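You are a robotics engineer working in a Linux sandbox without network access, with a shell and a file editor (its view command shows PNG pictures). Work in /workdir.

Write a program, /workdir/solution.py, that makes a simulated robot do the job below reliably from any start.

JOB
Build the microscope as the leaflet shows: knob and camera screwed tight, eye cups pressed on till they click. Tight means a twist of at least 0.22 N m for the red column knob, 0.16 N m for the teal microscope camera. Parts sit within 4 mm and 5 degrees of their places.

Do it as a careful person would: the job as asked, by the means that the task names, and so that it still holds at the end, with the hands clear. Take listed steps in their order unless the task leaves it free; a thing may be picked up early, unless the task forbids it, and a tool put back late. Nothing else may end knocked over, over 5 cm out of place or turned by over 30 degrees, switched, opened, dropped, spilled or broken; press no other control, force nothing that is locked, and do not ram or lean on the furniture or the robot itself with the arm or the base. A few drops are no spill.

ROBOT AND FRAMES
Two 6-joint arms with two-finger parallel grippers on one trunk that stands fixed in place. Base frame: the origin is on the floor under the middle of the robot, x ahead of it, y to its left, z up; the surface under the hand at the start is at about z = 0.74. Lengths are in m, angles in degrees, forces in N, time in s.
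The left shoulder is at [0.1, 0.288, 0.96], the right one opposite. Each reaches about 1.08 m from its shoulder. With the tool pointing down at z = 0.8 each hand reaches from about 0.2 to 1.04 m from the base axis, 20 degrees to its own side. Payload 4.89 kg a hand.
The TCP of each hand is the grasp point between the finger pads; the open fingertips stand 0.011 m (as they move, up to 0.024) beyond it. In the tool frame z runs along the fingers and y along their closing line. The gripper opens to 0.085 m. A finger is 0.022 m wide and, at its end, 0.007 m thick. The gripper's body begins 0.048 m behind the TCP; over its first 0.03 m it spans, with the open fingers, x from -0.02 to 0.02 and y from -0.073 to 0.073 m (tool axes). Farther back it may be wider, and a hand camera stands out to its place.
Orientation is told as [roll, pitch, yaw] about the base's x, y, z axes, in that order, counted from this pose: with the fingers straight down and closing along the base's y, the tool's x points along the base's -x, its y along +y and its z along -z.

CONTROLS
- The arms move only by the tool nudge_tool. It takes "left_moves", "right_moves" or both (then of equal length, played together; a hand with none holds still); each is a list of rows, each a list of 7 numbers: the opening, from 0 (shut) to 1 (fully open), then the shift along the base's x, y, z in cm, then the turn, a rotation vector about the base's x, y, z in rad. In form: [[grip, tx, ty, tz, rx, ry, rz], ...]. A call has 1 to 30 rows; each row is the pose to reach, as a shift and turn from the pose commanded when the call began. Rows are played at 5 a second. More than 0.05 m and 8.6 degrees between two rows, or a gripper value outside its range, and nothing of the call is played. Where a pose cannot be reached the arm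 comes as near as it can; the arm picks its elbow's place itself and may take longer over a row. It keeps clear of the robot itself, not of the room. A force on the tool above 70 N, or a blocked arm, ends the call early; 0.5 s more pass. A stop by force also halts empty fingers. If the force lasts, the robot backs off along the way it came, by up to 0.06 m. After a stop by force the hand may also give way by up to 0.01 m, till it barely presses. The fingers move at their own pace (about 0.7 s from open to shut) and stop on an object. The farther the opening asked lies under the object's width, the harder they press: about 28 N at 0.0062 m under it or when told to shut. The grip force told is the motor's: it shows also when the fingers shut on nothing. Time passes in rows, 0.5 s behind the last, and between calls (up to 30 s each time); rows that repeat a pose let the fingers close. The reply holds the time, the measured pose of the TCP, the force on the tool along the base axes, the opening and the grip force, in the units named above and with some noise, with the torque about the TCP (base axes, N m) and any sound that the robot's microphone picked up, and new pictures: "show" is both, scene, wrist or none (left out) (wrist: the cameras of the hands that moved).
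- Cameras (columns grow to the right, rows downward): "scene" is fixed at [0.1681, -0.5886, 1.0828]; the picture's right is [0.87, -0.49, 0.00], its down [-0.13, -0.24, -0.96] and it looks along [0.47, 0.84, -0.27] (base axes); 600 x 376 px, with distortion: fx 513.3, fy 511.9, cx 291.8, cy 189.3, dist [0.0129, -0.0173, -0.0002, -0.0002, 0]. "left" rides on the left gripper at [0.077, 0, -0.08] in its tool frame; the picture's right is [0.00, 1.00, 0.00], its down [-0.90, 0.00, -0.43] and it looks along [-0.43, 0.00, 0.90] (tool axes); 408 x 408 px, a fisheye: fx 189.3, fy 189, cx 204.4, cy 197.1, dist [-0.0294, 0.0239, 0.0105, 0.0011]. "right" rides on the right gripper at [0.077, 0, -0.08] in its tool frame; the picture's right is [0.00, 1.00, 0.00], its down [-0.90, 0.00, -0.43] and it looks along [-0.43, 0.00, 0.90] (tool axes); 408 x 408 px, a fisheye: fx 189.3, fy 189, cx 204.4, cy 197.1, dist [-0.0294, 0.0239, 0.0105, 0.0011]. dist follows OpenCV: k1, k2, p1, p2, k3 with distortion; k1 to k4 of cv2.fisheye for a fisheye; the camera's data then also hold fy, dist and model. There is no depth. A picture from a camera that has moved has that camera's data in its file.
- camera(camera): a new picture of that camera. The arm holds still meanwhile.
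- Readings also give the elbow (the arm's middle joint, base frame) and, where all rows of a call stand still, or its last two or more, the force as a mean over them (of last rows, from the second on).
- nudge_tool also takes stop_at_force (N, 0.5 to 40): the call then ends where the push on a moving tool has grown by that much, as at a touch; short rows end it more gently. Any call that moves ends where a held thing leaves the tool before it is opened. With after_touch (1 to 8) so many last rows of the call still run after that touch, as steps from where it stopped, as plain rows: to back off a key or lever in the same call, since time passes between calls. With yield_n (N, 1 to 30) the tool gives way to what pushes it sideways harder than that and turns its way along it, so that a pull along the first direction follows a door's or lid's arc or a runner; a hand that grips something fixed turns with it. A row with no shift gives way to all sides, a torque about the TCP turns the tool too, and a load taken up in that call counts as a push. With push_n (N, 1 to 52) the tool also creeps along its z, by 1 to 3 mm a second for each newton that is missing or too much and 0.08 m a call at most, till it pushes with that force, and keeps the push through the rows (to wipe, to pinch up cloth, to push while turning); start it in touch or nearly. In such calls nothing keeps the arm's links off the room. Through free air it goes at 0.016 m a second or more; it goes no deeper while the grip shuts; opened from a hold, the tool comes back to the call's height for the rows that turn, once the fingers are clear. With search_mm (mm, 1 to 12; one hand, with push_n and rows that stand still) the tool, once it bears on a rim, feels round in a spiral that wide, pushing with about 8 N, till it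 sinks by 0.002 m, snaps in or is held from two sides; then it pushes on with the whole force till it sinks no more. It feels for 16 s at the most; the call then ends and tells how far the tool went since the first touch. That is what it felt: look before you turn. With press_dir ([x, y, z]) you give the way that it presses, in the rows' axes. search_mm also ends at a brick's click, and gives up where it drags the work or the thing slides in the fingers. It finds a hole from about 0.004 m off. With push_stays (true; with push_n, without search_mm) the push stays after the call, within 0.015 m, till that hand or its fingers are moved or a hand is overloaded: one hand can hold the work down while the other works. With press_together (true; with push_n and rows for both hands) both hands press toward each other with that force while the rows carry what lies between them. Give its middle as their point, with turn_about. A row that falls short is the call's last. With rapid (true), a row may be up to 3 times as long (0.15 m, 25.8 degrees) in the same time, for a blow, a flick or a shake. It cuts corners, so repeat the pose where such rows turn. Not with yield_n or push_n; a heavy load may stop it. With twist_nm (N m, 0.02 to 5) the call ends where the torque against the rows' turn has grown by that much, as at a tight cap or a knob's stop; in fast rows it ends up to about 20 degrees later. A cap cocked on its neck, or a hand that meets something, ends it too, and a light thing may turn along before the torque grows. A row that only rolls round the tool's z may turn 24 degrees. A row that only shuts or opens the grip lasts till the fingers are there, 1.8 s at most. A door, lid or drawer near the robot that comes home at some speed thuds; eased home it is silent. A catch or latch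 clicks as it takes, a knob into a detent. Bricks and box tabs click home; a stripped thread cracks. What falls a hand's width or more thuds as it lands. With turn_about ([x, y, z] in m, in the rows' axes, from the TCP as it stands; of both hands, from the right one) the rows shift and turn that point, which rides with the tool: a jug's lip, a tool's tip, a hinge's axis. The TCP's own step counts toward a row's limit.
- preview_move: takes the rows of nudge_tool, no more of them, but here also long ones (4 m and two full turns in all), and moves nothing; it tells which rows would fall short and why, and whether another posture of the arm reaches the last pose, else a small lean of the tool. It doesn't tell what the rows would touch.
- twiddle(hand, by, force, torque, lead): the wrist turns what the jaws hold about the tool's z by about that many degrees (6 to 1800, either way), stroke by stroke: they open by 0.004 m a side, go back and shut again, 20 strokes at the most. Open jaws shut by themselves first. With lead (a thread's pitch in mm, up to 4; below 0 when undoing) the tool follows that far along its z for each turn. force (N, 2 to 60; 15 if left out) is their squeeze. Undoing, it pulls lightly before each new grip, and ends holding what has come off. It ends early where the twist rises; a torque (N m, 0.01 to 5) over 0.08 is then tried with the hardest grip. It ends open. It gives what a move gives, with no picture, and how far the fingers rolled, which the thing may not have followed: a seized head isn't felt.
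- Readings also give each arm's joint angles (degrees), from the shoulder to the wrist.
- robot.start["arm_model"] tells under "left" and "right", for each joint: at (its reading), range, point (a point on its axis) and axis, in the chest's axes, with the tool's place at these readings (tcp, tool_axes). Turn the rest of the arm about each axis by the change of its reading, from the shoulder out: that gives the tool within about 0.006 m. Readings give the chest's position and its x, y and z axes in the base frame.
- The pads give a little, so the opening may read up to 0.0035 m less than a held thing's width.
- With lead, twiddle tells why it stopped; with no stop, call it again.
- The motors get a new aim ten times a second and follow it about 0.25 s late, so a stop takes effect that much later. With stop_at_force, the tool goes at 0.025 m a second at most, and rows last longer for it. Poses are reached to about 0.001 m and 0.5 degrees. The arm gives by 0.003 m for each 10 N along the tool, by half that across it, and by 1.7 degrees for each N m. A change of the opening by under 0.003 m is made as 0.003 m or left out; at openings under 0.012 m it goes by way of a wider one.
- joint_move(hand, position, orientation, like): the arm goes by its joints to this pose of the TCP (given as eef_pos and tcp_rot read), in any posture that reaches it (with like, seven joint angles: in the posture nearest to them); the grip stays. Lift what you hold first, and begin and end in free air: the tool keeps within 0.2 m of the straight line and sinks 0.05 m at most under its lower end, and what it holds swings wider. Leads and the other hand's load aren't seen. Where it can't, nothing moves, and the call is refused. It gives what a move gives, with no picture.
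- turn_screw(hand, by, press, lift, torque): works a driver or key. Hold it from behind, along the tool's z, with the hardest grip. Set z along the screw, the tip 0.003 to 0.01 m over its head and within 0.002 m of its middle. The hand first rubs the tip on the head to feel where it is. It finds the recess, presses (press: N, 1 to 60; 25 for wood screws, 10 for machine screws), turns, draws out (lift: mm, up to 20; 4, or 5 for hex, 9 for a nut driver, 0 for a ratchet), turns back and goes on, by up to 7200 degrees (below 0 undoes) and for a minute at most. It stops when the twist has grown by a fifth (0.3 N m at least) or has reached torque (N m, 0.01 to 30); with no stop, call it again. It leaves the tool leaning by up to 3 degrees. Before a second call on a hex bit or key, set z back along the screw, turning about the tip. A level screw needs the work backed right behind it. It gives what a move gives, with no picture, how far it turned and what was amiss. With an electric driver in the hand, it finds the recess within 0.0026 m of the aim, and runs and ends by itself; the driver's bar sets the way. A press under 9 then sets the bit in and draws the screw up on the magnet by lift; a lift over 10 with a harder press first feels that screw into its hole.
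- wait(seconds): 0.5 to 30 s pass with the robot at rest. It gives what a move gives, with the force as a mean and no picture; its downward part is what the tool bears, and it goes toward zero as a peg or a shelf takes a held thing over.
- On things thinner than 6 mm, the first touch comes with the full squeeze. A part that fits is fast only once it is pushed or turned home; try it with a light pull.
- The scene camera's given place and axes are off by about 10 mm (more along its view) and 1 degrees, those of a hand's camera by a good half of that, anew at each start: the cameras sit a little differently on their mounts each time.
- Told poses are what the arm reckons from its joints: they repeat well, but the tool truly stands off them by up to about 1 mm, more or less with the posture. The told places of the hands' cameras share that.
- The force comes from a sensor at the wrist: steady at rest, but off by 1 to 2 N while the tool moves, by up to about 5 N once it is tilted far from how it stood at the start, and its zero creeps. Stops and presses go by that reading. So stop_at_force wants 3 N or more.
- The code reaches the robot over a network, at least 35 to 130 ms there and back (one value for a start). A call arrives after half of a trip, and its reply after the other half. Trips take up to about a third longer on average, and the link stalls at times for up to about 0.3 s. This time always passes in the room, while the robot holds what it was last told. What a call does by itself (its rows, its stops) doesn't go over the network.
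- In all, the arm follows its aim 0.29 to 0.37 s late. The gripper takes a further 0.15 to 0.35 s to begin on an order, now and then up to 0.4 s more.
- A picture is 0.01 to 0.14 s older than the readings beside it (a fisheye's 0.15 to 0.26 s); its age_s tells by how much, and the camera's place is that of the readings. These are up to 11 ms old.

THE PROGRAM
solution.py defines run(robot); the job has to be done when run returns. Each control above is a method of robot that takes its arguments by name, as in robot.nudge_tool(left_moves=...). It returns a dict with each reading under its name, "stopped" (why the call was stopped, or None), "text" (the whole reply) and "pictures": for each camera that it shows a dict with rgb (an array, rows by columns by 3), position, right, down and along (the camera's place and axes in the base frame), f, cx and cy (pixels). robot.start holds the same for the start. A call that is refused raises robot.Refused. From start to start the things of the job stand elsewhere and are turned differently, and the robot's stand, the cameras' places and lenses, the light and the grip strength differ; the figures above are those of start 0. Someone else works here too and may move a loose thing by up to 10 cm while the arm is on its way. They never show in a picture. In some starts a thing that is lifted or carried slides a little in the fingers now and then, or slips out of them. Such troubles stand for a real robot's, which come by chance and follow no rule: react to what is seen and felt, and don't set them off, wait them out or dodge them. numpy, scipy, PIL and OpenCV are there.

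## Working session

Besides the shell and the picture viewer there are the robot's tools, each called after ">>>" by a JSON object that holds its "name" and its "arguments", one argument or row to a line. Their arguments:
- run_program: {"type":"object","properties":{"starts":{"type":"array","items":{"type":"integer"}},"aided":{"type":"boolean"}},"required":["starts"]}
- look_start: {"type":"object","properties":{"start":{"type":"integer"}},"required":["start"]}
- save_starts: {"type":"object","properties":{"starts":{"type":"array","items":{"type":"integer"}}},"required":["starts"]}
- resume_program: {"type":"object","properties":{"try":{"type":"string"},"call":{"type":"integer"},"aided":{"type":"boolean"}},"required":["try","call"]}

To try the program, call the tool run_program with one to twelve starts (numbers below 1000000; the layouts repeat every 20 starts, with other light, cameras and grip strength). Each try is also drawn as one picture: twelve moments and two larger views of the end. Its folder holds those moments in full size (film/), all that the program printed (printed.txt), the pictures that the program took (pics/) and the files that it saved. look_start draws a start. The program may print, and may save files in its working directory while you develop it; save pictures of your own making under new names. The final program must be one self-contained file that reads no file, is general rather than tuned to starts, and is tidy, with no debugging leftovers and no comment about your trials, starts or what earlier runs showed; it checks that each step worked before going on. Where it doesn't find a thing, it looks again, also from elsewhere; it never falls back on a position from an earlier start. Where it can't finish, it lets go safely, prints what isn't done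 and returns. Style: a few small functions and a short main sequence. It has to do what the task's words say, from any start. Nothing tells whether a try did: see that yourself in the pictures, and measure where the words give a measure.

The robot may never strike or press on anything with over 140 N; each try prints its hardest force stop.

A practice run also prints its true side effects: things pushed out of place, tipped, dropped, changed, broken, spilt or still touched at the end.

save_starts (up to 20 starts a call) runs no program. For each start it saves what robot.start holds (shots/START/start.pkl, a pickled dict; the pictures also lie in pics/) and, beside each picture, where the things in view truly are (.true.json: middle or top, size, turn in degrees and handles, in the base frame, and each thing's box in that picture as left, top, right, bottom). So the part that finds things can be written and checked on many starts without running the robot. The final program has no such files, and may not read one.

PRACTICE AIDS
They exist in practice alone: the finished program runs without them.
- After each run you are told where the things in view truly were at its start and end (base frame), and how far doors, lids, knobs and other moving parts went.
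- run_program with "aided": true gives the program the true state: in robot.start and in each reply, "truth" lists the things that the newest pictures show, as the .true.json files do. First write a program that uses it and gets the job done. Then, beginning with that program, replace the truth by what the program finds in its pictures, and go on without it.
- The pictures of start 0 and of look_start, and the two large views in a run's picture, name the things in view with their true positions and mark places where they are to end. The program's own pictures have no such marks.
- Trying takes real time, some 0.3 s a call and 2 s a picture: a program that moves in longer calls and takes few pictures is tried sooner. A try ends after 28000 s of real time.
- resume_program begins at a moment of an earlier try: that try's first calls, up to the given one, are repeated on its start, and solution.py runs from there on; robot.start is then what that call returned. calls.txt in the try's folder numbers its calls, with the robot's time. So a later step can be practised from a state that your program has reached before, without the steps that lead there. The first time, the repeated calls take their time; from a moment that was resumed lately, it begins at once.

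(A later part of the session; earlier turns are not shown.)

```bash
cd /workdir && cat src/m2c_find.py src/m3_arm.py
```

```text
# ---------------------------------------------------------------- finding things by their colours

# The mean and spread of log green, log red/green and log blue/green, all counted from the bench mat's.
COLOURS = {"mat": ((0, 0, 0), (0.6, 0.08, 0.08)), "black": ((-1.2, 0.28, 0.1), (0.5, 0.25, 0.25)),
           "white": ((0.7, 0.4, 0.14), (0.45, 0.1, 0.1)), "grey": ((-0.2, 0.37, 0.22), (0.4, 0.1, 0.08)),
           "blue": ((-0.5, -0.12, 0.62), (0.7, 0.15, 0.18)), "teal": ((0, -0.08, 0.35), (0.5, 0.14, 0.12)),
           "beige": ((0.1, 0.54, -0.3), (0.5, 0.13, 0.13)), "red": ((-0.5, 1.2, 0.1), (0.6, 0.35, 0.2)),
           "glass": ((-0.6, 0.37, 0.5), (0.7, 0.12, 0.22)), "metal": ((0, 0.38, 0.18), (0.9, 0.13, 0.2)),
           "slate": ((0, 0.3, 0.3), (0.5, 0.07, 0.07))}
CELL = 3.0


def greenish(view):
    red, green, blue = view.smooth.transpose(2, 0, 1)
    return (green > 1.25 * red) & (green > 1.05 * blue) & (green > 25) & view.open_area


def likeness(view):
    """How well each pixel matches each colour."""
    logs = np.log(view.smooth) @ np.float32([[0, 1, 0], [1, -1, -1], [0, 0, 1]])
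    logs -= np.median(logs[greenish(view)], 0)
    return {name: view.open_area * np.exp(-0.5 * (((logs - np.float32(mean)) / np.float32(width)) ** 2).sum(2))
            for name, (mean, width) in COLOURS.items()}


def grid(xs, ys, z):
    return np.stack(np.meshgrid(xs, ys, [z], indexing="ij"), -1)[:, :, 0]


def find_bench(views):
    """The bench top's frame: at its front left corner, with x into the depth and y to the left."""
    cells = grid(np.arange(-300, 1700, 4.0), np.arange(-1700, 1200, 4.0), TABLE)
    votes, looks = np.zeros((2, *cells.shape[:2]))
    for view in views:
        pixels, weight = view.project(cells), norm(cells - view.pose[:3, 3], axis=2) ** -4
        votes += weight * sample(greenish(view).astype(np.float32), pixels)
        looks += weight * sample(view.open_area.astype(np.float32), pixels)
    mat = cv2.morphologyEx((votes > 0.5 * looks).astype(np.uint8), cv2.MORPH_OPEN, np.ones((5, 5)))
    _, labels, sizes, _ = cv2.connectedComponentsWithStats(cv2.dilate(mat, np.ones((11, 11))))
    points = cells[(labels == 1 + sizes[1:, 4].argmax()) & (mat > 0)][:, :2]
    _, (depth, length), angle = cv2.minAreaRect(points.astype(np.float32))
    frame = turn("z", (angle + 90 * (depth > length) + 90) % 180 - 90)
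    local = points @ frame[:2, :2]
    return frame @ shift(local[:, 0].min(), local[:, 1].max(), TABLE)


class Chart:
    """What some views say about the colours at each height over a patch of the bench."""

    def __init__(self, views, frame, depth, length):
        self.views, self.frame, self.maps = views, frame, [likeness(view) for view in views]
        self.cells = grid(np.arange(0, depth, CELL), np.arange(0, length, CELL), 0)
        self.places = apply(frame, self.cells)
        self.weights = [np.float32((400 / norm(self.places - view.pose[:3, 3], axis=2)) ** 3) for view in views]
        self.pixels, self.layer = functools.lru_cache(8)(self.pixels), functools.cache(self.layer)

    def pixels(self, z):
        return [view.project(self.places + [0, 0, z]).astype(np.float32) for view in self.views]

    def layer(self, colour, z):
        """The log of the chance that a point at this height has the colour, is "solid", or shows the "mat" behind it."""
        power, total, looks = (3 if colour in ("mat", "solid") else 1), 0, 0.02
        for view, maps, weight, pixels in zip(self.views, self.maps, self.weights, self.pixels(z)):
            total += weight * sample(maps.get(colour, maps["mat"]), pixels) ** power
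            looks += weight * sample(view.open_area.astype(np.float32), pixels)
        chance = (total / looks) ** (1 / power)
        return np.log(0.05 + np.pad(1 - chance if colour == "solid" else chance, 100))

    def match(self, probes, yaw):
        """How well the probes match at each place, from 0 to 1."""
        (rows, columns), score = self.cells.shape[:2], 0
        for colour, points in probes.items():
            steps = np.rint(apply(turn("z", yaw), points) / CELL).astype(int) + 100
            score += sum(self.layer(colour, 4 * z)[i:i + rows, j:j + columns]
                         for (i, j, _), z in zip(steps, np.rint(points[:, 2] / 4))) / len(points)
        return np.exp(score / len(probes))

    def guesses(self, thing, probes, others):
        """Likely poses of a thing that stands on the bench beside the others, with their scores, best first."""
        period = 360 // FOLDS.get(thing.name, 1)
        yaws = np.arange(0, period, min(15, 500 / thing.radius))
        scores = np.array([self.match(probes, yaw) for yaw in yaws])
        for other in others:
            near = norm(self.places - other.pose[:3, 3], axis=2) < other.radius + 10
            scores[:, near] *= distance(other.shape, apply(inv(other.pose), self.places[near] + [0, 0, 7])) > 10
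        while True:
            k, i, j = np.unravel_index(scores.argmax(), scores.shape)
            yield scores[k, i, j], self.frame @ shift(*self.cells[i, j]) @ turn("z", yaws[k])
            alike = np.abs((yaws - yaws[k] + period / 2) % period - period / 2) <= 45
            scores[alike[:, None, None] & (norm(self.cells - self.cells[i, j], axis=2) < 25)] = 0

    def find(self, thing, others):
        """Put a thing where its colours and edges match best, and tell how well they do."""
        results = []
        for score, thing.pose in itertools.islice(self.guesses(thing, probes_of(thing), others), 6):
            if results and score < 0.85 * results[0][2]:
                break
            views = sorted(self.views, key=lambda view: norm(view.pose[:3, 3] - thing.pose[:3, 3]))[:7]
            results.append((locate(thing, views, others, reaches=(4, 2.5, 1.5)), thing.pose, score))
        self.log=results
        share, thing.pose, score = max(results, key=lambda result: result[0] * result[2])
        return share * score


FOLDS = {"heat pad": 2, "board holder": 2, "jaw": 2, "zoom body": 2, "long spacer": 4, "short spacer": 4, "camera": 4,
         "knob": 24, "eyepiece": 24, "eye cup": 24, "adapter": 24}


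def probes_of(thing):
    """Points on a thing's upper faces by colour, points in it, and points round it through which the mat shows."""
    rng, faces, solid = np.random.default_rng(0), {}, []
    for prism in thing.shape:
        x, y, a, b, _ = prism.outline
        points = rng.uniform([x - a, y - b, prism.bottom], [x + a, y + b, prism.top], (600, 3))
        top = apply(prism.at, at_height(points[:, :2], prism.top))
        keep = distance([prism._replace(bottom=-999, top=999)], top) < -1
        top = top[keep & (distance(thing.shape, top + [0, 0, 0.5]) > 0.4) & (distance(thing.shape, top + [0, 0, 9]) > 4)][:30]
        if min(a, b) > 4.5 and len(top) and prism.at is SAME:
            faces.setdefault(prism.colour, []).append(top)
        if min(a, b) > 4.5:
            solid.append(top if prism.colour in ("metal", "glass") else apply(prism.at, points[keep][:30]))
    low, high = thing.points.min(0) - 12, thing.points.max(0) + 12
    points = rng.uniform([low[0], low[1], -20], [high[0], high[1], min(high[2], 70)], (8000, 3)).clip([-999, -999, 0])
    gap, beneath = distance(thing.shape, points), [points * [1, 1, 0] + [0, 0, z] for z in (1, 20, 35, 50)]
    free = (gap > 6) & (gap < 14) & (np.min([distance(thing.shape, p) for p in beneath], 0) > 6 - 0.3 * points[:, 2])
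    faces.update(solid=solid, mat=[points[free]])
    return {colour: rng.permutation(np.vstack(found))[:90 if colour == "mat" else 45] for colour, found in faces.items()}


def front_probes(thing):
    """Probes for a big thing whose far side is out of sight: its rim, and the mat before it."""
    prism = thing.shape[0]
    ring, normals = rim(prism.outline, 12)
    return {prism.colour: at_height(ring - 5 * normals, prism.top)[ring[:, 1] < 90],
            "mat": at_height(ring + 7 * normals, 0)[ring[:, 1] < -55]}


# ---------------------------------------------------------------- the arms

def tip_length(opening):
    """How far the fingertips stand beyond the TCP."""
    return np.sqrt(57.5 ** 2 - (opening / 2 - 5.5) ** 2) - 33


def balls(start, end, radius, count):
    return np.c_[np.linspace(start, end, count), np.full(count, radius)]


def hand_balls(opening):
    """Balls (x, y, z, radius) that fill the gripper and its camera, in the tool frame."""
    y, tip = opening / 2, tip_length(opening)
    half = [balls((-8, y + 3.5, tip - 3.5), (8, y + 3.5, tip - 3.5), 3.5, 4),
            balls((20, 0, -95), (20, 8, -95), 15, 1), balls((0, 22, -90), (0, 22, -115), 20, 2)]
    for x in (-1, 1):
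        half += [balls((5 * x, y + 7, tip - 12), (5 * x, y + 7, tip - 40), 7, 5),
                 balls((9 * x, y + 24, tip - 45), (9 * x, 58, -75), 11, 4),
                 balls((9 * x, y + 9, tip - 46), (9 * x, 14, -70), 9, 4),
                 balls((9 * x, 8, -59), (9 * x, 44, -84), 11, 3)]
    half += [balls((-44, 8, -94), (-44, 8, -108), 13, 2)]
    middle = [balls((45, 0, -102), (85, 0, -98), 20, 4), balls((0, 0, -120), (0, 0, -150), 39, 2)]
    return np.vstack(half + [np.vstack(half) * [1, -1, 1, 1]] + middle)


class Arm:
    """One arm with its camera. Its posture is (azimuth, reach, height, pitch, swing, roll)."""

    def __init__(self, robot, name):
        self.robot, self.name, self.reply = robot, name, robot.start
        self.side = 1 if name == "left" else -1
        self.shoulder = np.array([60.0, 420 * self.side, 960])
        self.offset, self.mount = np.zeros(3), np.zeros(6)
        self.opening, self.load, self.hold = 85.0, None, SAME

    def read(self, key):
        return np.array(self.reply[f"{self.name}_{key}"])

    @property
    def pose(self):
        pose = shift(*(1000 * self.read("eef_pos") + self.offset))
        pose[:3, :3] = Rotation.from_euler("xyz", self.read("tcp_rot"), degrees=True).as_matrix()
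        return pose @ DOWN

    @property
    def width(self):
        return 1000 * self.read("gripper_width")

    def posture(self, pose):
        x, y, z = pose[:3, 3] - 242 * pose[:3, 2] - self.shoulder
        ahead = np.sqrt(max(x * x + y * y - 134 ** 2, 1))
        azimuth = np.degrees(np.arctan2(y, x) + self.side * np.arctan2(134, ahead))
        m = turn("z", -azimuth) @ pose @ DOWN
        pitch, swing, roll = np.arctan2(m[0, 2], m[2, 2]), -np.arcsin(m[1, 2]), np.arctan2(m[1, 0], m[1, 1])
        return np.r_[azimuth, ahead - 100 * np.cos(pitch), z + 100 * np.sin(pitch), np.degrees([pitch, swing, roll])]

    def links(self, posture):
        """The poses of the shoulder, the wrist's first joint, its middle and the tool."""
        azimuth, reach, height, pitch, swing, roll = posture
        shoulder = shift(*self.shoulder) @ turn("z", azimuth)
        wrist = shoulder @ shift(reach, 0, height) @ turn("y", pitch)
        middle = wrist @ shift(100, -134 * self.side) @ turn("x", swing)
        return shoulder, wrist, middle, middle @ turn("z", roll) @ DOWN @ shift(z=242)

    def pose_of(self, posture):
        return self.links(posture)[-1]

    @staticmethod
    def reaches(posture):
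        _, reach, height, pitch, swing, roll = posture
        return (np.hypot(reach, height) < 808 and reach > 150 and -95 < pitch < 50
                and abs(swing) < 65 and abs(roll) < 168)

    def arm_balls(self, posture):
        shoulder, wrist, middle, _ = self.links(posture)
        span = np.hypot(*posture[1:3])
        rise = np.arctan2(posture[2], posture[1]) + np.arccos(min(1, (425 ** 2 + span ** 2 - 392 ** 2) / (850 * span)))
        elbow, inward = 425 * np.array([np.cos(rise), 0, np.sin(rise)]), np.array([0, -self.side, 0])
        return np.vstack([balls(*apply(shoulder, np.array([138 * inward, elbow + 138 * inward])), 62, 8),
                          balls(apply(shoulder, elbow), wrist[:3, 3], 48, 10),
                          balls(*apply(wrist, np.outer([-10, 134], inward)), 48, 4),
                          balls(*apply(middle, np.array([[-100, 0, 0], [-50, 0, 0]])), 46, 2),
                          balls(*apply(middle, np.array([[0, 0, 20], [0, 0, -70]])), 46, 4)])

    def body(self, pose, opening):
        """Balls that fill the arm and its hand at a pose."""
        hand = hand_balls(opening)
        return np.vstack([self.arm_balls(self.posture(pose)), np.c_[apply(pose, hand[:, :3]), hand[:, 3]]])

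    def play(self, poses, **options):
        """Go through poses that lie a row apart; tell why the arm stopped, if it did."""
        for first in range(0, len(poses), 30):
            start = self.pose
            steps = [difference(start, pose) for pose in poses[first:first + 30]]
            rows = [[self.opening / 85, *(step[:3] / 10), *np.radians(step[3:])] for step in steps]
            self.reply = self.robot.nudge_tool(**{f"{self.name}_moves": np.array(rows).tolist()}, **options)
            if self.reply["stopped"]:
                break
        return self.reply["stopped"]

    def sweep(self, postures):
        """Poses a row apart along a line through postures."""
        poses = [self.pose_of(postures[0])]
        for start, end in zip(postures, postures[1:]):
            fine = [self.pose_of(posture) for posture in np.linspace(start, end, 7)]
            steps = np.array([difference(a, b) for a, b in zip(fine, fine[1:])])
            count = int(6 * max(norm(steps[:, :3], axis=1).max() / 42, norm(steps[:, 3:], axis=1).max() / 7.5)) + 1
            poses += [self.pose_of(posture) for posture in np.linspace(start, end, count + 1)[1:]]
        return poses[1:]
```

```bash
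cd /workdir && cat src/m4_world.py src/m5_plan.py
```

```text
# ---------------------------------------------------------------- the room, and ways through it

def box(low, high):
    low, high = np.array(low, float), np.array(high, float)
    return [Prism(rect(*(high - low)[:2], 0, *(high + low)[:2] / 2), low[2], high[2], "")]


class World:
    """The arms, the room and the things that have been found."""

    def __init__(self, robot):
        self.robot, self.arms = robot, [Arm(robot, "left"), Arm(robot, "right")]
        self.views = [View(arm, robot.start["pictures"][arm.name]) for arm in self.arms]
        self.things, self.built = [], []
        self.place_room(30)

    def place_room(self, doubt):
        """The bench stands in a corner; the side wall in front of it carries a cabinet."""
        self.bench = find_bench(self.views)
        walls = (box((-1500, -doubt, -900), (900, 300, 1500)) + box((700 - doubt, -1800, -900), (900, 0, 1500))
                 + box((-900, -175 - doubt, 290), (-335, 0, 630)))
        self.room = [Thing("bench", self.bench, box((0, -1500, -60), (700, 0, 0))), Thing("walls", self.bench, walls),
                     Thing("stand", SAME, box((-60, -530, 700), (165, 530, 800)))]

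    def other(self, arm):
        return self.arms[arm is self.arms[0]]

    def named(self, name):
        return [thing for thing in self.things if thing.name == name]

    def gap(self, balls, ignore=()):
        """The least distance between some balls and the things round them, up to 30."""
        least = 30.0
        for thing in self.room + self.things:
            near = balls[norm(balls[:, :3] - thing.pose[:3, 3], axis=1) < thing.radius + balls[:, 3] + least]
            if len(near) and thing not in ignore:
                least = min(least, (distance(thing.shape, apply(inv(thing.pose), near[:, :3])) - near[:, 3]).min())
        return least

    def clearance(self, arm, poses):
        """How close the arm and its load come to anything at these poses."""
        bodies = [arm.body(pose, arm.width) for pose in poses]
        if arm.load:
            bodies += [at_height(apply(pose @ arm.hold, arm.load.points[::2]), 1) for pose in poses]
        return self.gap(np.vstack(bodies), [arm.load])

    def crowding(self, arm, poses):
        """The least distance from the other arm at these poses."""
        theirs = self.other(arm).body(self.other(arm).pose, 85)
        mine = np.vstack([arm.body(pose, 85) for pose in poses])
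        theirs, mine = theirs[theirs[:, 3] > 10], mine[mine[:, 3] > 10]
        return (norm(mine[:, None, :3] - theirs[:, :3], axis=2) - mine[:, None, 3] - theirs[:, 3]).min()

    def route(self, arm, goal):
        """Poses that lead clear of everything to the goal, or None."""
        ends = arm.posture(arm.pose), arm.posture(goal)
        margin = min(15, self.clearance(arm, [arm.pose, goal]) - 1)
        lifts = [[]] + [[raised(arm, end, z, reach) for end in ends]
                        for reach in (800, 550, 380) for z in (900, 970, 1040, 1110, 1180)]
        for vias in lifts if arm.reaches(ends[1]) else ():
            poses = arm.sweep([ends[0], *vias, ends[1]])
            if self.clearance(arm, poses) > margin and self.crowding(arm, poses[::-2]) > 40:
                return poses
        return None

    def go(self, arm, goal):
        poses = self.route(arm, goal)
        if not poses:
            self.park(self.other(arm))
            poses = self.route(arm, goal)
        if not poses:
            raise Trouble(f"the {arm.name} arm has no free way")
        stopped = arm.play(poses + [goal] * 2)
        if stopped or norm(difference(arm.pose, goal)) > 8:
            raise Trouble(f"the {arm.name} arm did not get there ({stopped})")

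    def park(self, arm):
        """Fold an arm up, as far to its own side as the room allows."""
        for azimuth in range(30, -70, -10):
            goal = arm.pose_of([azimuth * arm.side, 270, 440, 0, 0, 0])
            if self.clearance(arm, [goal]) > 29 and (poses := self.route(arm, goal)):
                return norm(difference(arm.pose, goal)) < 10 or arm.play(poses)

    def look(self, arm):
        return View(arm, self.robot.camera(camera=arm.name)["pictures"][arm.name])


def raised(arm, posture, z, reach):
    """The posture with the tool at least that high and the arm stretched no farther than that."""
    height = min(posture[2] + max(0, z - arm.pose_of(posture)[2, 3]), 620)
    return np.r_[posture[0], min(posture[1], reach, np.sqrt(795 ** 2 - height ** 2)), height, posture[3:]]


# ---------------------------------------------------------------- looking round

LEANS = [(0, -22, 0), (65, 8, -12), (140, 0, 15), (35, 20, 0), (-50, -8, 18), (-120, 10, -15)]
SEARCH_ORDER = ["base", "heat pad", "focus arm", "ring light", "zoom body", "head", "board holder", "knob", "camera",
                "jaw", "jaw", "long spacer", "eyepiece", "eyepiece", "short spacer", "adapter", "eye cup", "eye cup"]


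def glance(world, arm, spot, lean):
    """A picture from about that spot, with the hand leant by (roll, pitch, swing); None if there is no way."""
    azimuth = arm.posture(shift(*spot) @ DOWN)[0]
    attitude = turn("z", azimuth) @ turn("y", lean[1]) @ turn("x", lean[2]) @ turn("z", lean[0]) @ DOWN
    middle = apply(world.bench, np.array([100, -520, 0]))
    pulls = [(middle - spot) * [1, 1, 0], (arm.shoulder - spot) * [1, 1, 0]]
    shifts = [a * pulls[0] + b * pulls[1] for a in np.linspace(0, 1, 11) for b in np.linspace(0, 0.4, 11)]
    for goal in (shift(*(spot + pull)) @ attitude for pull in sorted(shifts, key=norm)):
        if arm.reaches(arm.posture(goal)) and world.clearance(arm, [goal]) > 20:
            world.go(arm, goal)
            return world.look(arm)
    return None


def survey(world):
    """Look the bench over with both hands, calibrate their cameras and find all the things."""
    spots = apply(world.bench, np.c_[[130, 340] * 6, np.linspace(-150, -850, 12), [260] * 12])
    unknown = Thing("unknown", world.bench, box((0, -1500, 0), (700, 0, 205)) + box((470, -1500, 0), (700, 0, 320)))
    world.room.append(unknown)
    for arm, share in zip(world.arms[::-1], (spots[6:], spots[5::-1])):
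        world.park(world.other(arm))
        world.views += filter(None, (glance(world, arm, spot, lean) for spot, lean in zip(share, LEANS)))
        calibrate(arm, [view for view in world.views if view.arm is arm])
    world.place_room(0)
    chart = Chart(world.views, world.bench @ shift(0, -1040), 640, 1040)
    for name in ("leaflet", "power supply"):
        thing = Thing(name, SAME)
        _, thing.pose = next(chart.guesses(thing, front_probes(thing), []))
        world.things.append(thing)
    for name in SEARCH_ORDER:
        thing = Thing(name, SAME)
        thing.match = chart.find(thing, world.things)
        world.things.append(thing)


# ---------------------------------------------------------------- choosing grasps

# Where the pads go (x, y and their lowest z), the turns of the closing line from the part's y, the width, a handicap.
Grip = namedtuple("Grip", "x y low yaws width cost", defaults=(0,))
GRIPS = {
    "heat pad": [Grip(x, 0, 1.5, [0], 50, abs(x) / 20) for x in (0, -20, 20)],
    "board holder": [Grip(0, 0, 2, [0], 50)],
    "jaw": [Grip(0, 0, 13.2, [90], 15.7), Grip(0, 0, 13.5, [0], 40, 0.5)],
    "long spacer": [Grip(0, 0, 20, [0], 36)],
    "short spacer": [Grip(0, 0, 5, [0], 36)],
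    "ring light": [Grip(0, y, 1.5, [90, 270], 28.2, abs(y - 18) / 10) for y in (10, 18, 26)]
    + [Grip(0, 63, 8, [90, 270], 40, 3)],
    "focus arm": [Grip(0, 56, 26, [90, 270], 44), Grip(0, 26, 22, [90, 270], 72.6, 1)],
    "knob": [Grip(0, 0, 3, [0], 33.6)],
    "zoom body": [Grip(0, 0, 50, [0], 56), Grip(0, 0, 44, [90], 69.5, 1)],
    "head": [Grip(0, 22, 7, [90, 270], 56), Grip(0, 23.3, 32, range(0, 360, 30), 30, 3)],
    "eyepiece": [Grip(0, 0, 23, [0], 30)],
    "eye cup": [Grip(0, 0, 2, [0], 34)],
    "adapter": [Grip(0, 0, 23, [0], 30.3)],
    "camera": [Grip(0, 0, 23, [0], 37.8)],
}
TILTS = (0, 10, -10, 20, -20, 30, -30, 40, -40, 50, -50)
BACK, AJAR, LIFT = 65, 12, 40
Grasp = namedtuple("Grasp", "cost tool width")
Plan = namedtuple("Plan", "cost arm grasp source target")
NO_PLAN = Plan(np.inf, None, None, None, None)


def cheapest(*options):
    return min(options, key=lambda option: option[0])


def grasps(name, tilts):
    """The tool's poses in a part's frame."""
    for grip, tilt in itertools.product(GRIPS[name], tilts):
        height = grip.low + 11 * abs(np.sin(np.radians(tilt))) + 6 * np.cos(np.radians(tilt))
        lean = turn("y", tilt) @ DOWN @ shift(z=6 - tip_length(grip.width))
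        for yaw in grip.yaws:
            yield Grasp(grip.cost + abs(tilt) / 10, shift(grip.x, grip.y, height) @ turn("z", yaw) @ lean, grip.width)


def strain(arm, pose, grasp, lift):
    """How awkward it is to hold a part at a pose, lift it and draw back from it; infinite if out of reach."""
    tools = pose @ grasp.tool, pose @ shift(z=lift) @ grasp.tool, pose @ grasp.tool @ shift(z=-BACK)
    postures = np.array([arm.posture(tool) for tool in tools])
    if not all(map(arm.reaches, postures)):
        return np.inf
    return max(0, np.hypot(*postures[:, 1:3].T).max() - 780) / 15 + (np.abs(postures[:, 5]).max() / 150) ** 2


def tightness(world, arm, part, pose, grasp, lift):
    """How tight it is for the hand to come, grip and lift there; infinite if it would touch something."""
    ajar = np.vstack([arm.body(pose @ grasp.tool @ shift(z=-z), min(85, grasp.width + AJAR))
                      for z in np.linspace(0, BACK, 4)])
    balls = np.vstack([ajar] + [arm.body(pose @ shift(z=z) @ grasp.tool, grasp.width) for z in np.linspace(0, lift, 4)])
    if (distance(part.shape, apply(inv(pose), ajar[:, :3])) - ajar[:, 3]).min() < 1.5 or world.gap(balls, [part]) < 0.8:
        return np.inf
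    balls[balls[:, 3] < 8, :3] += 8 * pose[:3, 2]
    gap = world.gap(balls, [part])
    return max(0, 10 - gap) ** 2 / 20 if gap > 2.5 else np.inf


def stance(world, arm, part, pose, grasp, lift):
    """The cost and the pose of the turn of a symmetric part that suits the arm best."""
    turned = [pose @ turn("z", yaw) for yaw in range(0, 360, 360 // FOLDS.get(part.name, 1))]
    best = np.inf, None
    for cost, option in sorted(((strain(arm, option, grasp, lift), option) for option in turned), key=lambda o: o[0]):
        if cost < best[0] - 0.1:
            best = cheapest(best, (cost + tightness(world, arm, part, option, grasp, lift), option))
    return best


def plan_move(world, arm, part, source, target, lift=LIFT, tilts=TILTS):
    """The best way for an arm to take a part from one pose to another."""
    best = NO_PLAN
    for grasp in sorted(grasps(part.name, tilts), key=lambda grasp: grasp.cost):
        first, start = stance(world, arm, part, source, grasp, LIFT) if grasp.cost < best.cost else (np.inf, None)
        if grasp.cost + first < best.cost:
            second, end = stance(world, arm, part, target, grasp, lift)
            best = cheapest(best, Plan(grasp.cost + first + second, arm, grasp, start, end))
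    return best


def free_spots(world, part):
    """Poses on the bench with room round them for the part, the roomiest first."""
    spots = []
    for x, y in itertools.product(range(70, 400, 30), range(-780, -100, 30)):
        for yaw in range(0, 360 // FOLDS.get(part.name, 1), 45):
            pose = world.bench @ shift(x, y) @ turn("z", yaw)
            points = apply(pose, part.points[::3])
            gap = world.gap(at_height(points, 0), [part, world.room[0]]) if True else 0
            if gap > 18 and apply(inv(world.bench), points)[:, 0].min() > 25:
                spots.append((norm(pose[:3, 3] - part.pose[:3, 3]) / 100 - gap, pose))
    return [pose for _, pose in sorted(spots, key=lambda spot: spot[0])]


def plan_ferry(world, part, target, lift, tilts):
    """The best way for either arm to bring a part to a spot from where the builder can fit it."""
    best, tries = NO_PLAN, 0
    carriers = [arm for arm in world.arms if any(stance(world, arm, part, part.pose, grasp, LIFT)[0] < np.inf
                                                 for grasp in grasps(part.name, TILTS))]
    for spot in free_spots(world, part) if carriers else ():
        if min(strain(world.builder, spot @ turn("z", yaw), grasp, LIFT) for yaw in (0, 90, 180, 270)
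               for grasp in grasps(part.name, [0])) > 2:
            continue
        carry = cheapest(*(plan_move(world, arm, part, part.pose, spot) for arm in carriers))
        if carry.cost < best.cost:
            onward = plan_move(world, world.builder, part, spot, target, lift, tilts)
            best = cheapest(best, carry._replace(cost=carry.cost + onward.cost))
        tries += best.cost < np.inf
        if tries > 12:
            break
    return best
```

```bash
cd /workdir && cat src/d_common.py src/d_survey.py src/d_room.py; cat load.py fake.py t_plan.py; ls runs runs/007_start100 runs/008* ; ls start0/pics
```

```text
import pickle
def project(c,P):
    P=np.asarray(P,float)-1000*np.array(c['position'])
    x=P@c['right'];y=P@c['down'];z=P@c['along'];k=c['dist']
    r=np.hypot(x,y)+1e-12;t=np.arctan2(r,z);t2=t*t
    s=t*(1+t2*(k[0]+t2*(k[1]+t2*(k[2]+t2*k[3]))))/r
    return np.stack([c['f']*x*s+c['cx'],c['fy']*y*s+c['cy']],-1)
def find_bench(pics):
    g=np.stack(np.meshgrid(np.arange(-300,1700,5.),np.arange(-1700,1200,5.),[TABLE],indexing='ij'),-1)[:,:,0]
    M=np.zeros(g.shape[:2],np.uint8)
    for c in pics:
        r,gg,b=(cv2.GaussianBlur(c['rgb'].astype(np.float32),(0,0),1.2)+1).transpose(2,0,1)
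        uv=project(c,g).astype(np.float32);M|=cv2.remap(((gg>1.25*r)&(gg>1.05*b)&(gg>25)).astype(np.uint8),uv[...,0],uv[...,1],cv2.INTER_NEAREST)
    M=cv2.morphologyEx(M,cv2.MORPH_OPEN,np.ones((5,5)))
    n,lab,st,_=cv2.connectedComponentsWithStats(cv2.dilate(M,np.ones((9,9))))
    M&=lab==1+st[1:,4].argmax()
    P=g[M>0][:,:2].astype(np.float32);_,(w,hh),a=cv2.minAreaRect(P)
    if w>hh:a-=90
    a=(a+90)%180-90;Q=P@turn('z',a)[:2,:2]
    return turn('z',a)@shift(Q[:,0].min(),Q[:,1].max(),TABLE)
LEANS=[(0,-22,0),(65,8,-12),(140,0,15),(35,20,0),(-50,-8,18),(-120,10,-15)]

import pickle
def project(c,P):
    P=np.asarray(P,float)-1000*np.array(c['position'])
    x=P@c['right'];y=P@c['down'];z=P@c['along'];k=c['dist']
    r=np.hypot(x,y)+1e-12;t=np.arctan2(r,z);t2=t*t
    s=t*(1+t2*(k[0]+t2*(k[1]+t2*(k[2]+t2*k[3]))))/r
    return np.stack([c['f']*x*s+c['cx'],c['fy']*y*s+c['cy']],-1)
def find_bench(pics):
    g=np.stack(np.meshgrid(np.arange(-300,1700,5.),np.arange(-1700,1200,5.),[TABLE],indexing='ij'),-1)[:,:,0]
    M=np.zeros(g.shape[:2],np.uint8)
    for c in pics:
        r,gg,b=(cv2.GaussianBlur(c['rgb'].astype(np.float32),(0,0),1.2)+1).transpose(2,0,1)
        uv=project(c,g).astype(np.float32);M|=cv2.remap(((gg>1.25*r)&(gg>1.05*b)&(gg>25)).astype(np.uint8),uv[...,0],uv[...,1],cv2.INTER_NEAREST)
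    M=cv2.morphologyEx(M,cv2.MORPH_OPEN,np.ones((5,5)))
    n,lab,st,_=cv2.connectedComponentsWithStats(cv2.dilate(M,np.ones((9,9))))
    M&=lab==1+st[1:,4].argmax()
    P=g[M>0][:,:2].astype(np.float32);_,(w,hh),a=cv2.minAreaRect(P)
    if w>hh:a-=90
    a=(a+90)%180-90;Q=P@turn('z',a)[:2,:2]
    return turn('z',a)@shift(Q[:,0].min(),Q[:,1].max(),TABLE)
LEANS=[(0,-22,0),(65,8,-12),(140,0,15),(35,20,0),(-50,-8,18),(-120,10,-15)]
def run(robot):
    arms=[Arm(robot,n) for n in('left','right')]
    bench=find_bench([robot.start['pictures'][n] for n in('left','right')]);binv=inv(bench)
    def free(arm,q):
        B=arm.body(arm.pose_of(q),85);P=apply(binv,B[:,:3])
        return (P[:,1]+B[:,3]).max()<-25 and (P[:,0]+B[:,3]).max()<520
    def go(arm,q):
        arm.play(arm.sweep([arm.posture(arm.pose),q])+[arm.pose_of(q)]*2)
        e=difference(arm.pose,arm.pose_of(q))
        if arm.reply['stopped'] or np.abs(e).max()>2:print(arm.name,q.round(),e.round(1),arm.reply['stopped'])
    def park(arm):
        for az in range(30,-60,-10):
            q=np.array([az*arm.side,300,430,0,0,0.])
            if free(arm,q):return go(arm,q)
    spots=[apply(bench,np.array([x,y,260.])) for y,x in zip(np.linspace(-150,-850,12),[130,340]*6)]
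    shots=[dict(robot.start['pictures'][a.name],hand=a.name,tool=a.pose,width=85) for a in arms]
    for arm,other,mine in ((arms[1],arms[0],spots[6:]),(arms[0],arms[1],spots[5::-1])):
        park(other)
        for spot,(roll,pitch,swing) in zip(mine,LEANS):
            q=arm.posture(shift(*spot)@DOWN);R=turn('z',q[0])@turn('y',pitch)@turn('x',swing)@turn('z',roll)@DOWN
            for k in range(30):
                q=arm.posture(shift(*spot)@R)
                if arm.reaches(q) and free(arm,q):break
                d=np.array([600,100*arm.side,spot[2]])-spot;spot=spot+20*d/norm(d)
            else: print('none');continue
            go(arm,q)
            r=robot.camera(camera=arm.name)
            shots.append(dict(r['pictures'][arm.name],hand=arm.name,tool=arm.pose,width=85,truth=r.get('truth')))
    pickle.dump(dict(shots=shots,bench=bench),open('shots.pkl','wb'))
def run(robot):
    arms=[Arm(robot,n) for n in('left','right')]
    bench=find_bench([robot.start['pictures'][n] for n in('left','right')]);binv=inv(bench)
    def go(arm,q):
        arm.play(arm.sweep([arm.posture(arm.pose),q])+[arm.pose_of(q)]*2)
        e=difference(arm.pose,arm.pose_of(q))
        if arm.reply['stopped'] or np.abs(e).max()>2:print(arm.name,q.round(),e.round(1),arm.reply['stopped'])
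    shots=[]
    yaw=np.degrees(np.arctan2(bench[1,0],bench[0,0]))
    if yaw<-20:
        go(arms[0],np.array([-45,230,430,0,0,0.]));arm=arms[1]
        Q=((-5,450,400,-20,60,90),(5,500,450,20,60,90),(10,620,350,10,60,90),(10,640,200,10,60,90),(0,400,380,-70,0,165))
    else:
        go(arms[1],np.array([-30,350,430,0,0,0.]));arm=arms[0]
        Q=((-25,500,400,0,60,90),(-25,400,450,30,60,90),(-35,620,350,30,55,90),(-25,300,250,30,60,90),(-25,400,380,-70,0,165))
    for q in Q:
        go(arm,np.array(q,float))
        c=robot.camera(camera=arm.name)
        shots.append(dict(c['pictures'][arm.name],hand=arm.name,tool=arm.pose,width=85))
    pickle.dump(dict(shots=shots,bench=bench),open('shots.pkl','wb'))
import pickle,numpy as np,sol as s
from scipy.spatial.transform import Rotation as Rot
from tr import truth
NAME={'microscope base':'base','white heat pad':'heat pad','blue board holder':'board holder','beige jaw':'jaw','red column knob':'knob','binocular head':'head','camera adapter':'adapter','rubber eye cup':'eye cup','teal microscope camera':'camera'}
def true(n):
    o=[]
    for t in truth(n%20):
        k=NAME.get(t['name'],t['name'])
        if k in s.SHAPES and not any(k==a and np.linalg.norm(T[:2,3]-1000*np.array(t['centre'][:2]))<9 for a,T in o): o.append((k,s.shift(1000*t['centre'][0],1000*t['centre'][1],740)@s.turn('z',t['yaw'])))
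    return o
class R: start=None
def load(n,run='007'):
    d=pickle.load(open(f'/workdir/runs/{run}_start{n}/shots.pkl','rb'));arms={h:s.Arm(R,h) for h in('left','right')};V=[]
    for c in d['shots']:
        a=arms[c['hand']];T=c['tool'];h=c['hand']
        a.reply={h+'_eef_pos':T[:3,3]/1000,h+'_tcp_rot':Rot.from_matrix((T@s.DOWN)[:3,:3]).as_euler('xyz',degrees=True),h+'_gripper_width':c['width']/1000}
        V.append(s.View(a,c))
    return list(arms.values()),V,d['bench']
NS=[100,102,106,107,108,110,111,112,113,119]
import pickle,numpy as np,sys
from scipy.spatial.transform import Rotation as Rot
class Fake:
    class Refused(Exception):pass
    def __init__(s,n): s.start=pickle.load(open(f'/workdir/shots/{n}/start.pkl','rb'));s.st=dict(s.start);s.st['stopped']=None;s.t=0
    def nudge_tool(s,**k):
        for h in('left','right'):
            rows=k.get(h+'_moves')
            if rows is None:continue
            rows=np.array(rows);assert len(rows)<=30
            d=np.diff(np.vstack([np.zeros(6),rows[:,1:]]),axis=0);assert np.linalg.norm(d[:,:3],axis=1).max()<5
            R=Rot.from_rotvec(np.vstack([np.zeros(3),rows[:,4:]]));assert np.degrees((R[1:]*R[:-1].inv()).magnitude()).max()<8.6
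            s.st[h+'_eef_pos']=np.array(s.st[h+'_eef_pos'])+rows[-1,1:4]/100
            s.st[h+'_tcp_rot']=(R[-1]*Rot.from_euler('xyz',s.st[h+'_tcp_rot'],degrees=True)).as_euler('xyz',degrees=True);s.t+=len(rows)/5+.5
        return dict(s.st)
    def camera(s,camera): return s.start
from load import *
from sol import *
import fake,time,sys
def targets(B):
    arm=B@shift(0,15,116);zoom=arm@shift(0,-50,-15);head=zoom@shift(0,-5.3,74.3);E=[head@tube_mouth(k)@shift(z=-20) for k in(1,-1)];ad=head@shift(0,23.3,31.5)
    return [('heat pad',B@shift(0,-35,18),17),('board holder',B@shift(0,-35,26),9),('jaw',B@shift(28,-35,26),12),('jaw',B@shift(-28,-35,26),12),('long spacer',B@shift(0,75,48),152),('ring light',B@shift(0,12,88),112),('focus arm',arm,84),('short spacer',B@shift(0,75,166),34),('knob',B@shift(0,75,188),12),('zoom body',zoom,33),('head',head,10),('eyepiece',E[0],20),('eyepiece',E[1],20),('eye cup',E[0]@shift(z=39.5),9),('eye cup',E[1]@shift(z=39.5),9),('adapter',ad,20),('camera',ad@shift(z=37.3),6)]
LEAF={10:(543,-460,-92),11:(516,-400,-89),12:(549,-502,-88),13:(540,-406,-91),19:(528,-358,-81),0:(534,-478,-88),2:(555,-508,-91),6:(555,-424,-91),7:(546,-448,-91),8:(540,-421,-93)}
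def mk(n):
    w=World(fake.Fake(n))
    if n+100 in NS:
        arms,V,B=load(n+100);M=pickle.load(open('mounts2.pkl','rb'))
        for a in arms:a.mount,a.offset=M[n+100,a.name]
        w.views=V
    w.place_room(0);x,y,a=LEAF.get(n,(550,-430,-90))
    w.things=[Thing(k,P) for k,P in true(n)]+[Thing('leaflet',w.bench@shift(x,y)@turn('z',a)),Thing('power supply',w.bench@shift(398,-956)@turn('z',-90))]
    B=w.named('base')[0].pose;w.builder=min(w.arms,key=lambda a:norm(a.shoulder-B[:3,3]));return w,B
def tilt(g):return int(round(np.degrees(np.arctan2(g.tool[2,0],-g.tool[2,2]))))
if __name__=='__main__':
  for n in map(int,sys.argv[1:]):
    w,B=mk(n);done=[];out=[];t=time.time()
    for k,T,d in targets(B):
        c=[p for p in w.named(k) if p not in done]
        if not c:continue
        p=c[0];tl=(0,) if k in('knob','camera') else TILTS
        pl=plan_move(w,w.builder,p,p.pose,T,d+12,tl);o=k[:5]
        if pl.arm:o+=f' {pl.cost:.1f}/{tilt(pl.grasp)}/{pl.grasp.width:.0f}'
        if pl.cost>6:
            f=plan_ferry(w,p,T,d+12,tl);o+=f' F{f.arm.name[0]}{f.cost:.1f}/{tilt(f.grasp)}' if f.arm else ' ####'
        out.append(o);p.pose=T;done.append(p)
    print(n,w.builder.name,' | '.join(out),round(time.time()-t),flush=True)
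runs:
002_start12
004_start118
005_start118
006_start118
007_start100
007_start102
007_start106
007_start107
007_start108
007_start110
007_start111
007_start112
007_start113
007_start119
008_start107
008_start112
008_start113

runs/007_start100:
calls.txt
film
film.png
pics
printed.txt
shots.pkl
solution.py

runs/008_start107:
calls.txt
film
film.png
pics
printed.txt
shots.pkl
solution.py

runs/008_start112:
calls.txt
film
film.png
pics
printed.txt
shots.pkl
solution.py

runs/008_start113:
calls.txt
film
film.png
pics
printed.txt
shots.pkl
solution.py
000_left.json
000_left.png
000_right.json
000_right.png
000_scene.json
000_scene.png
```

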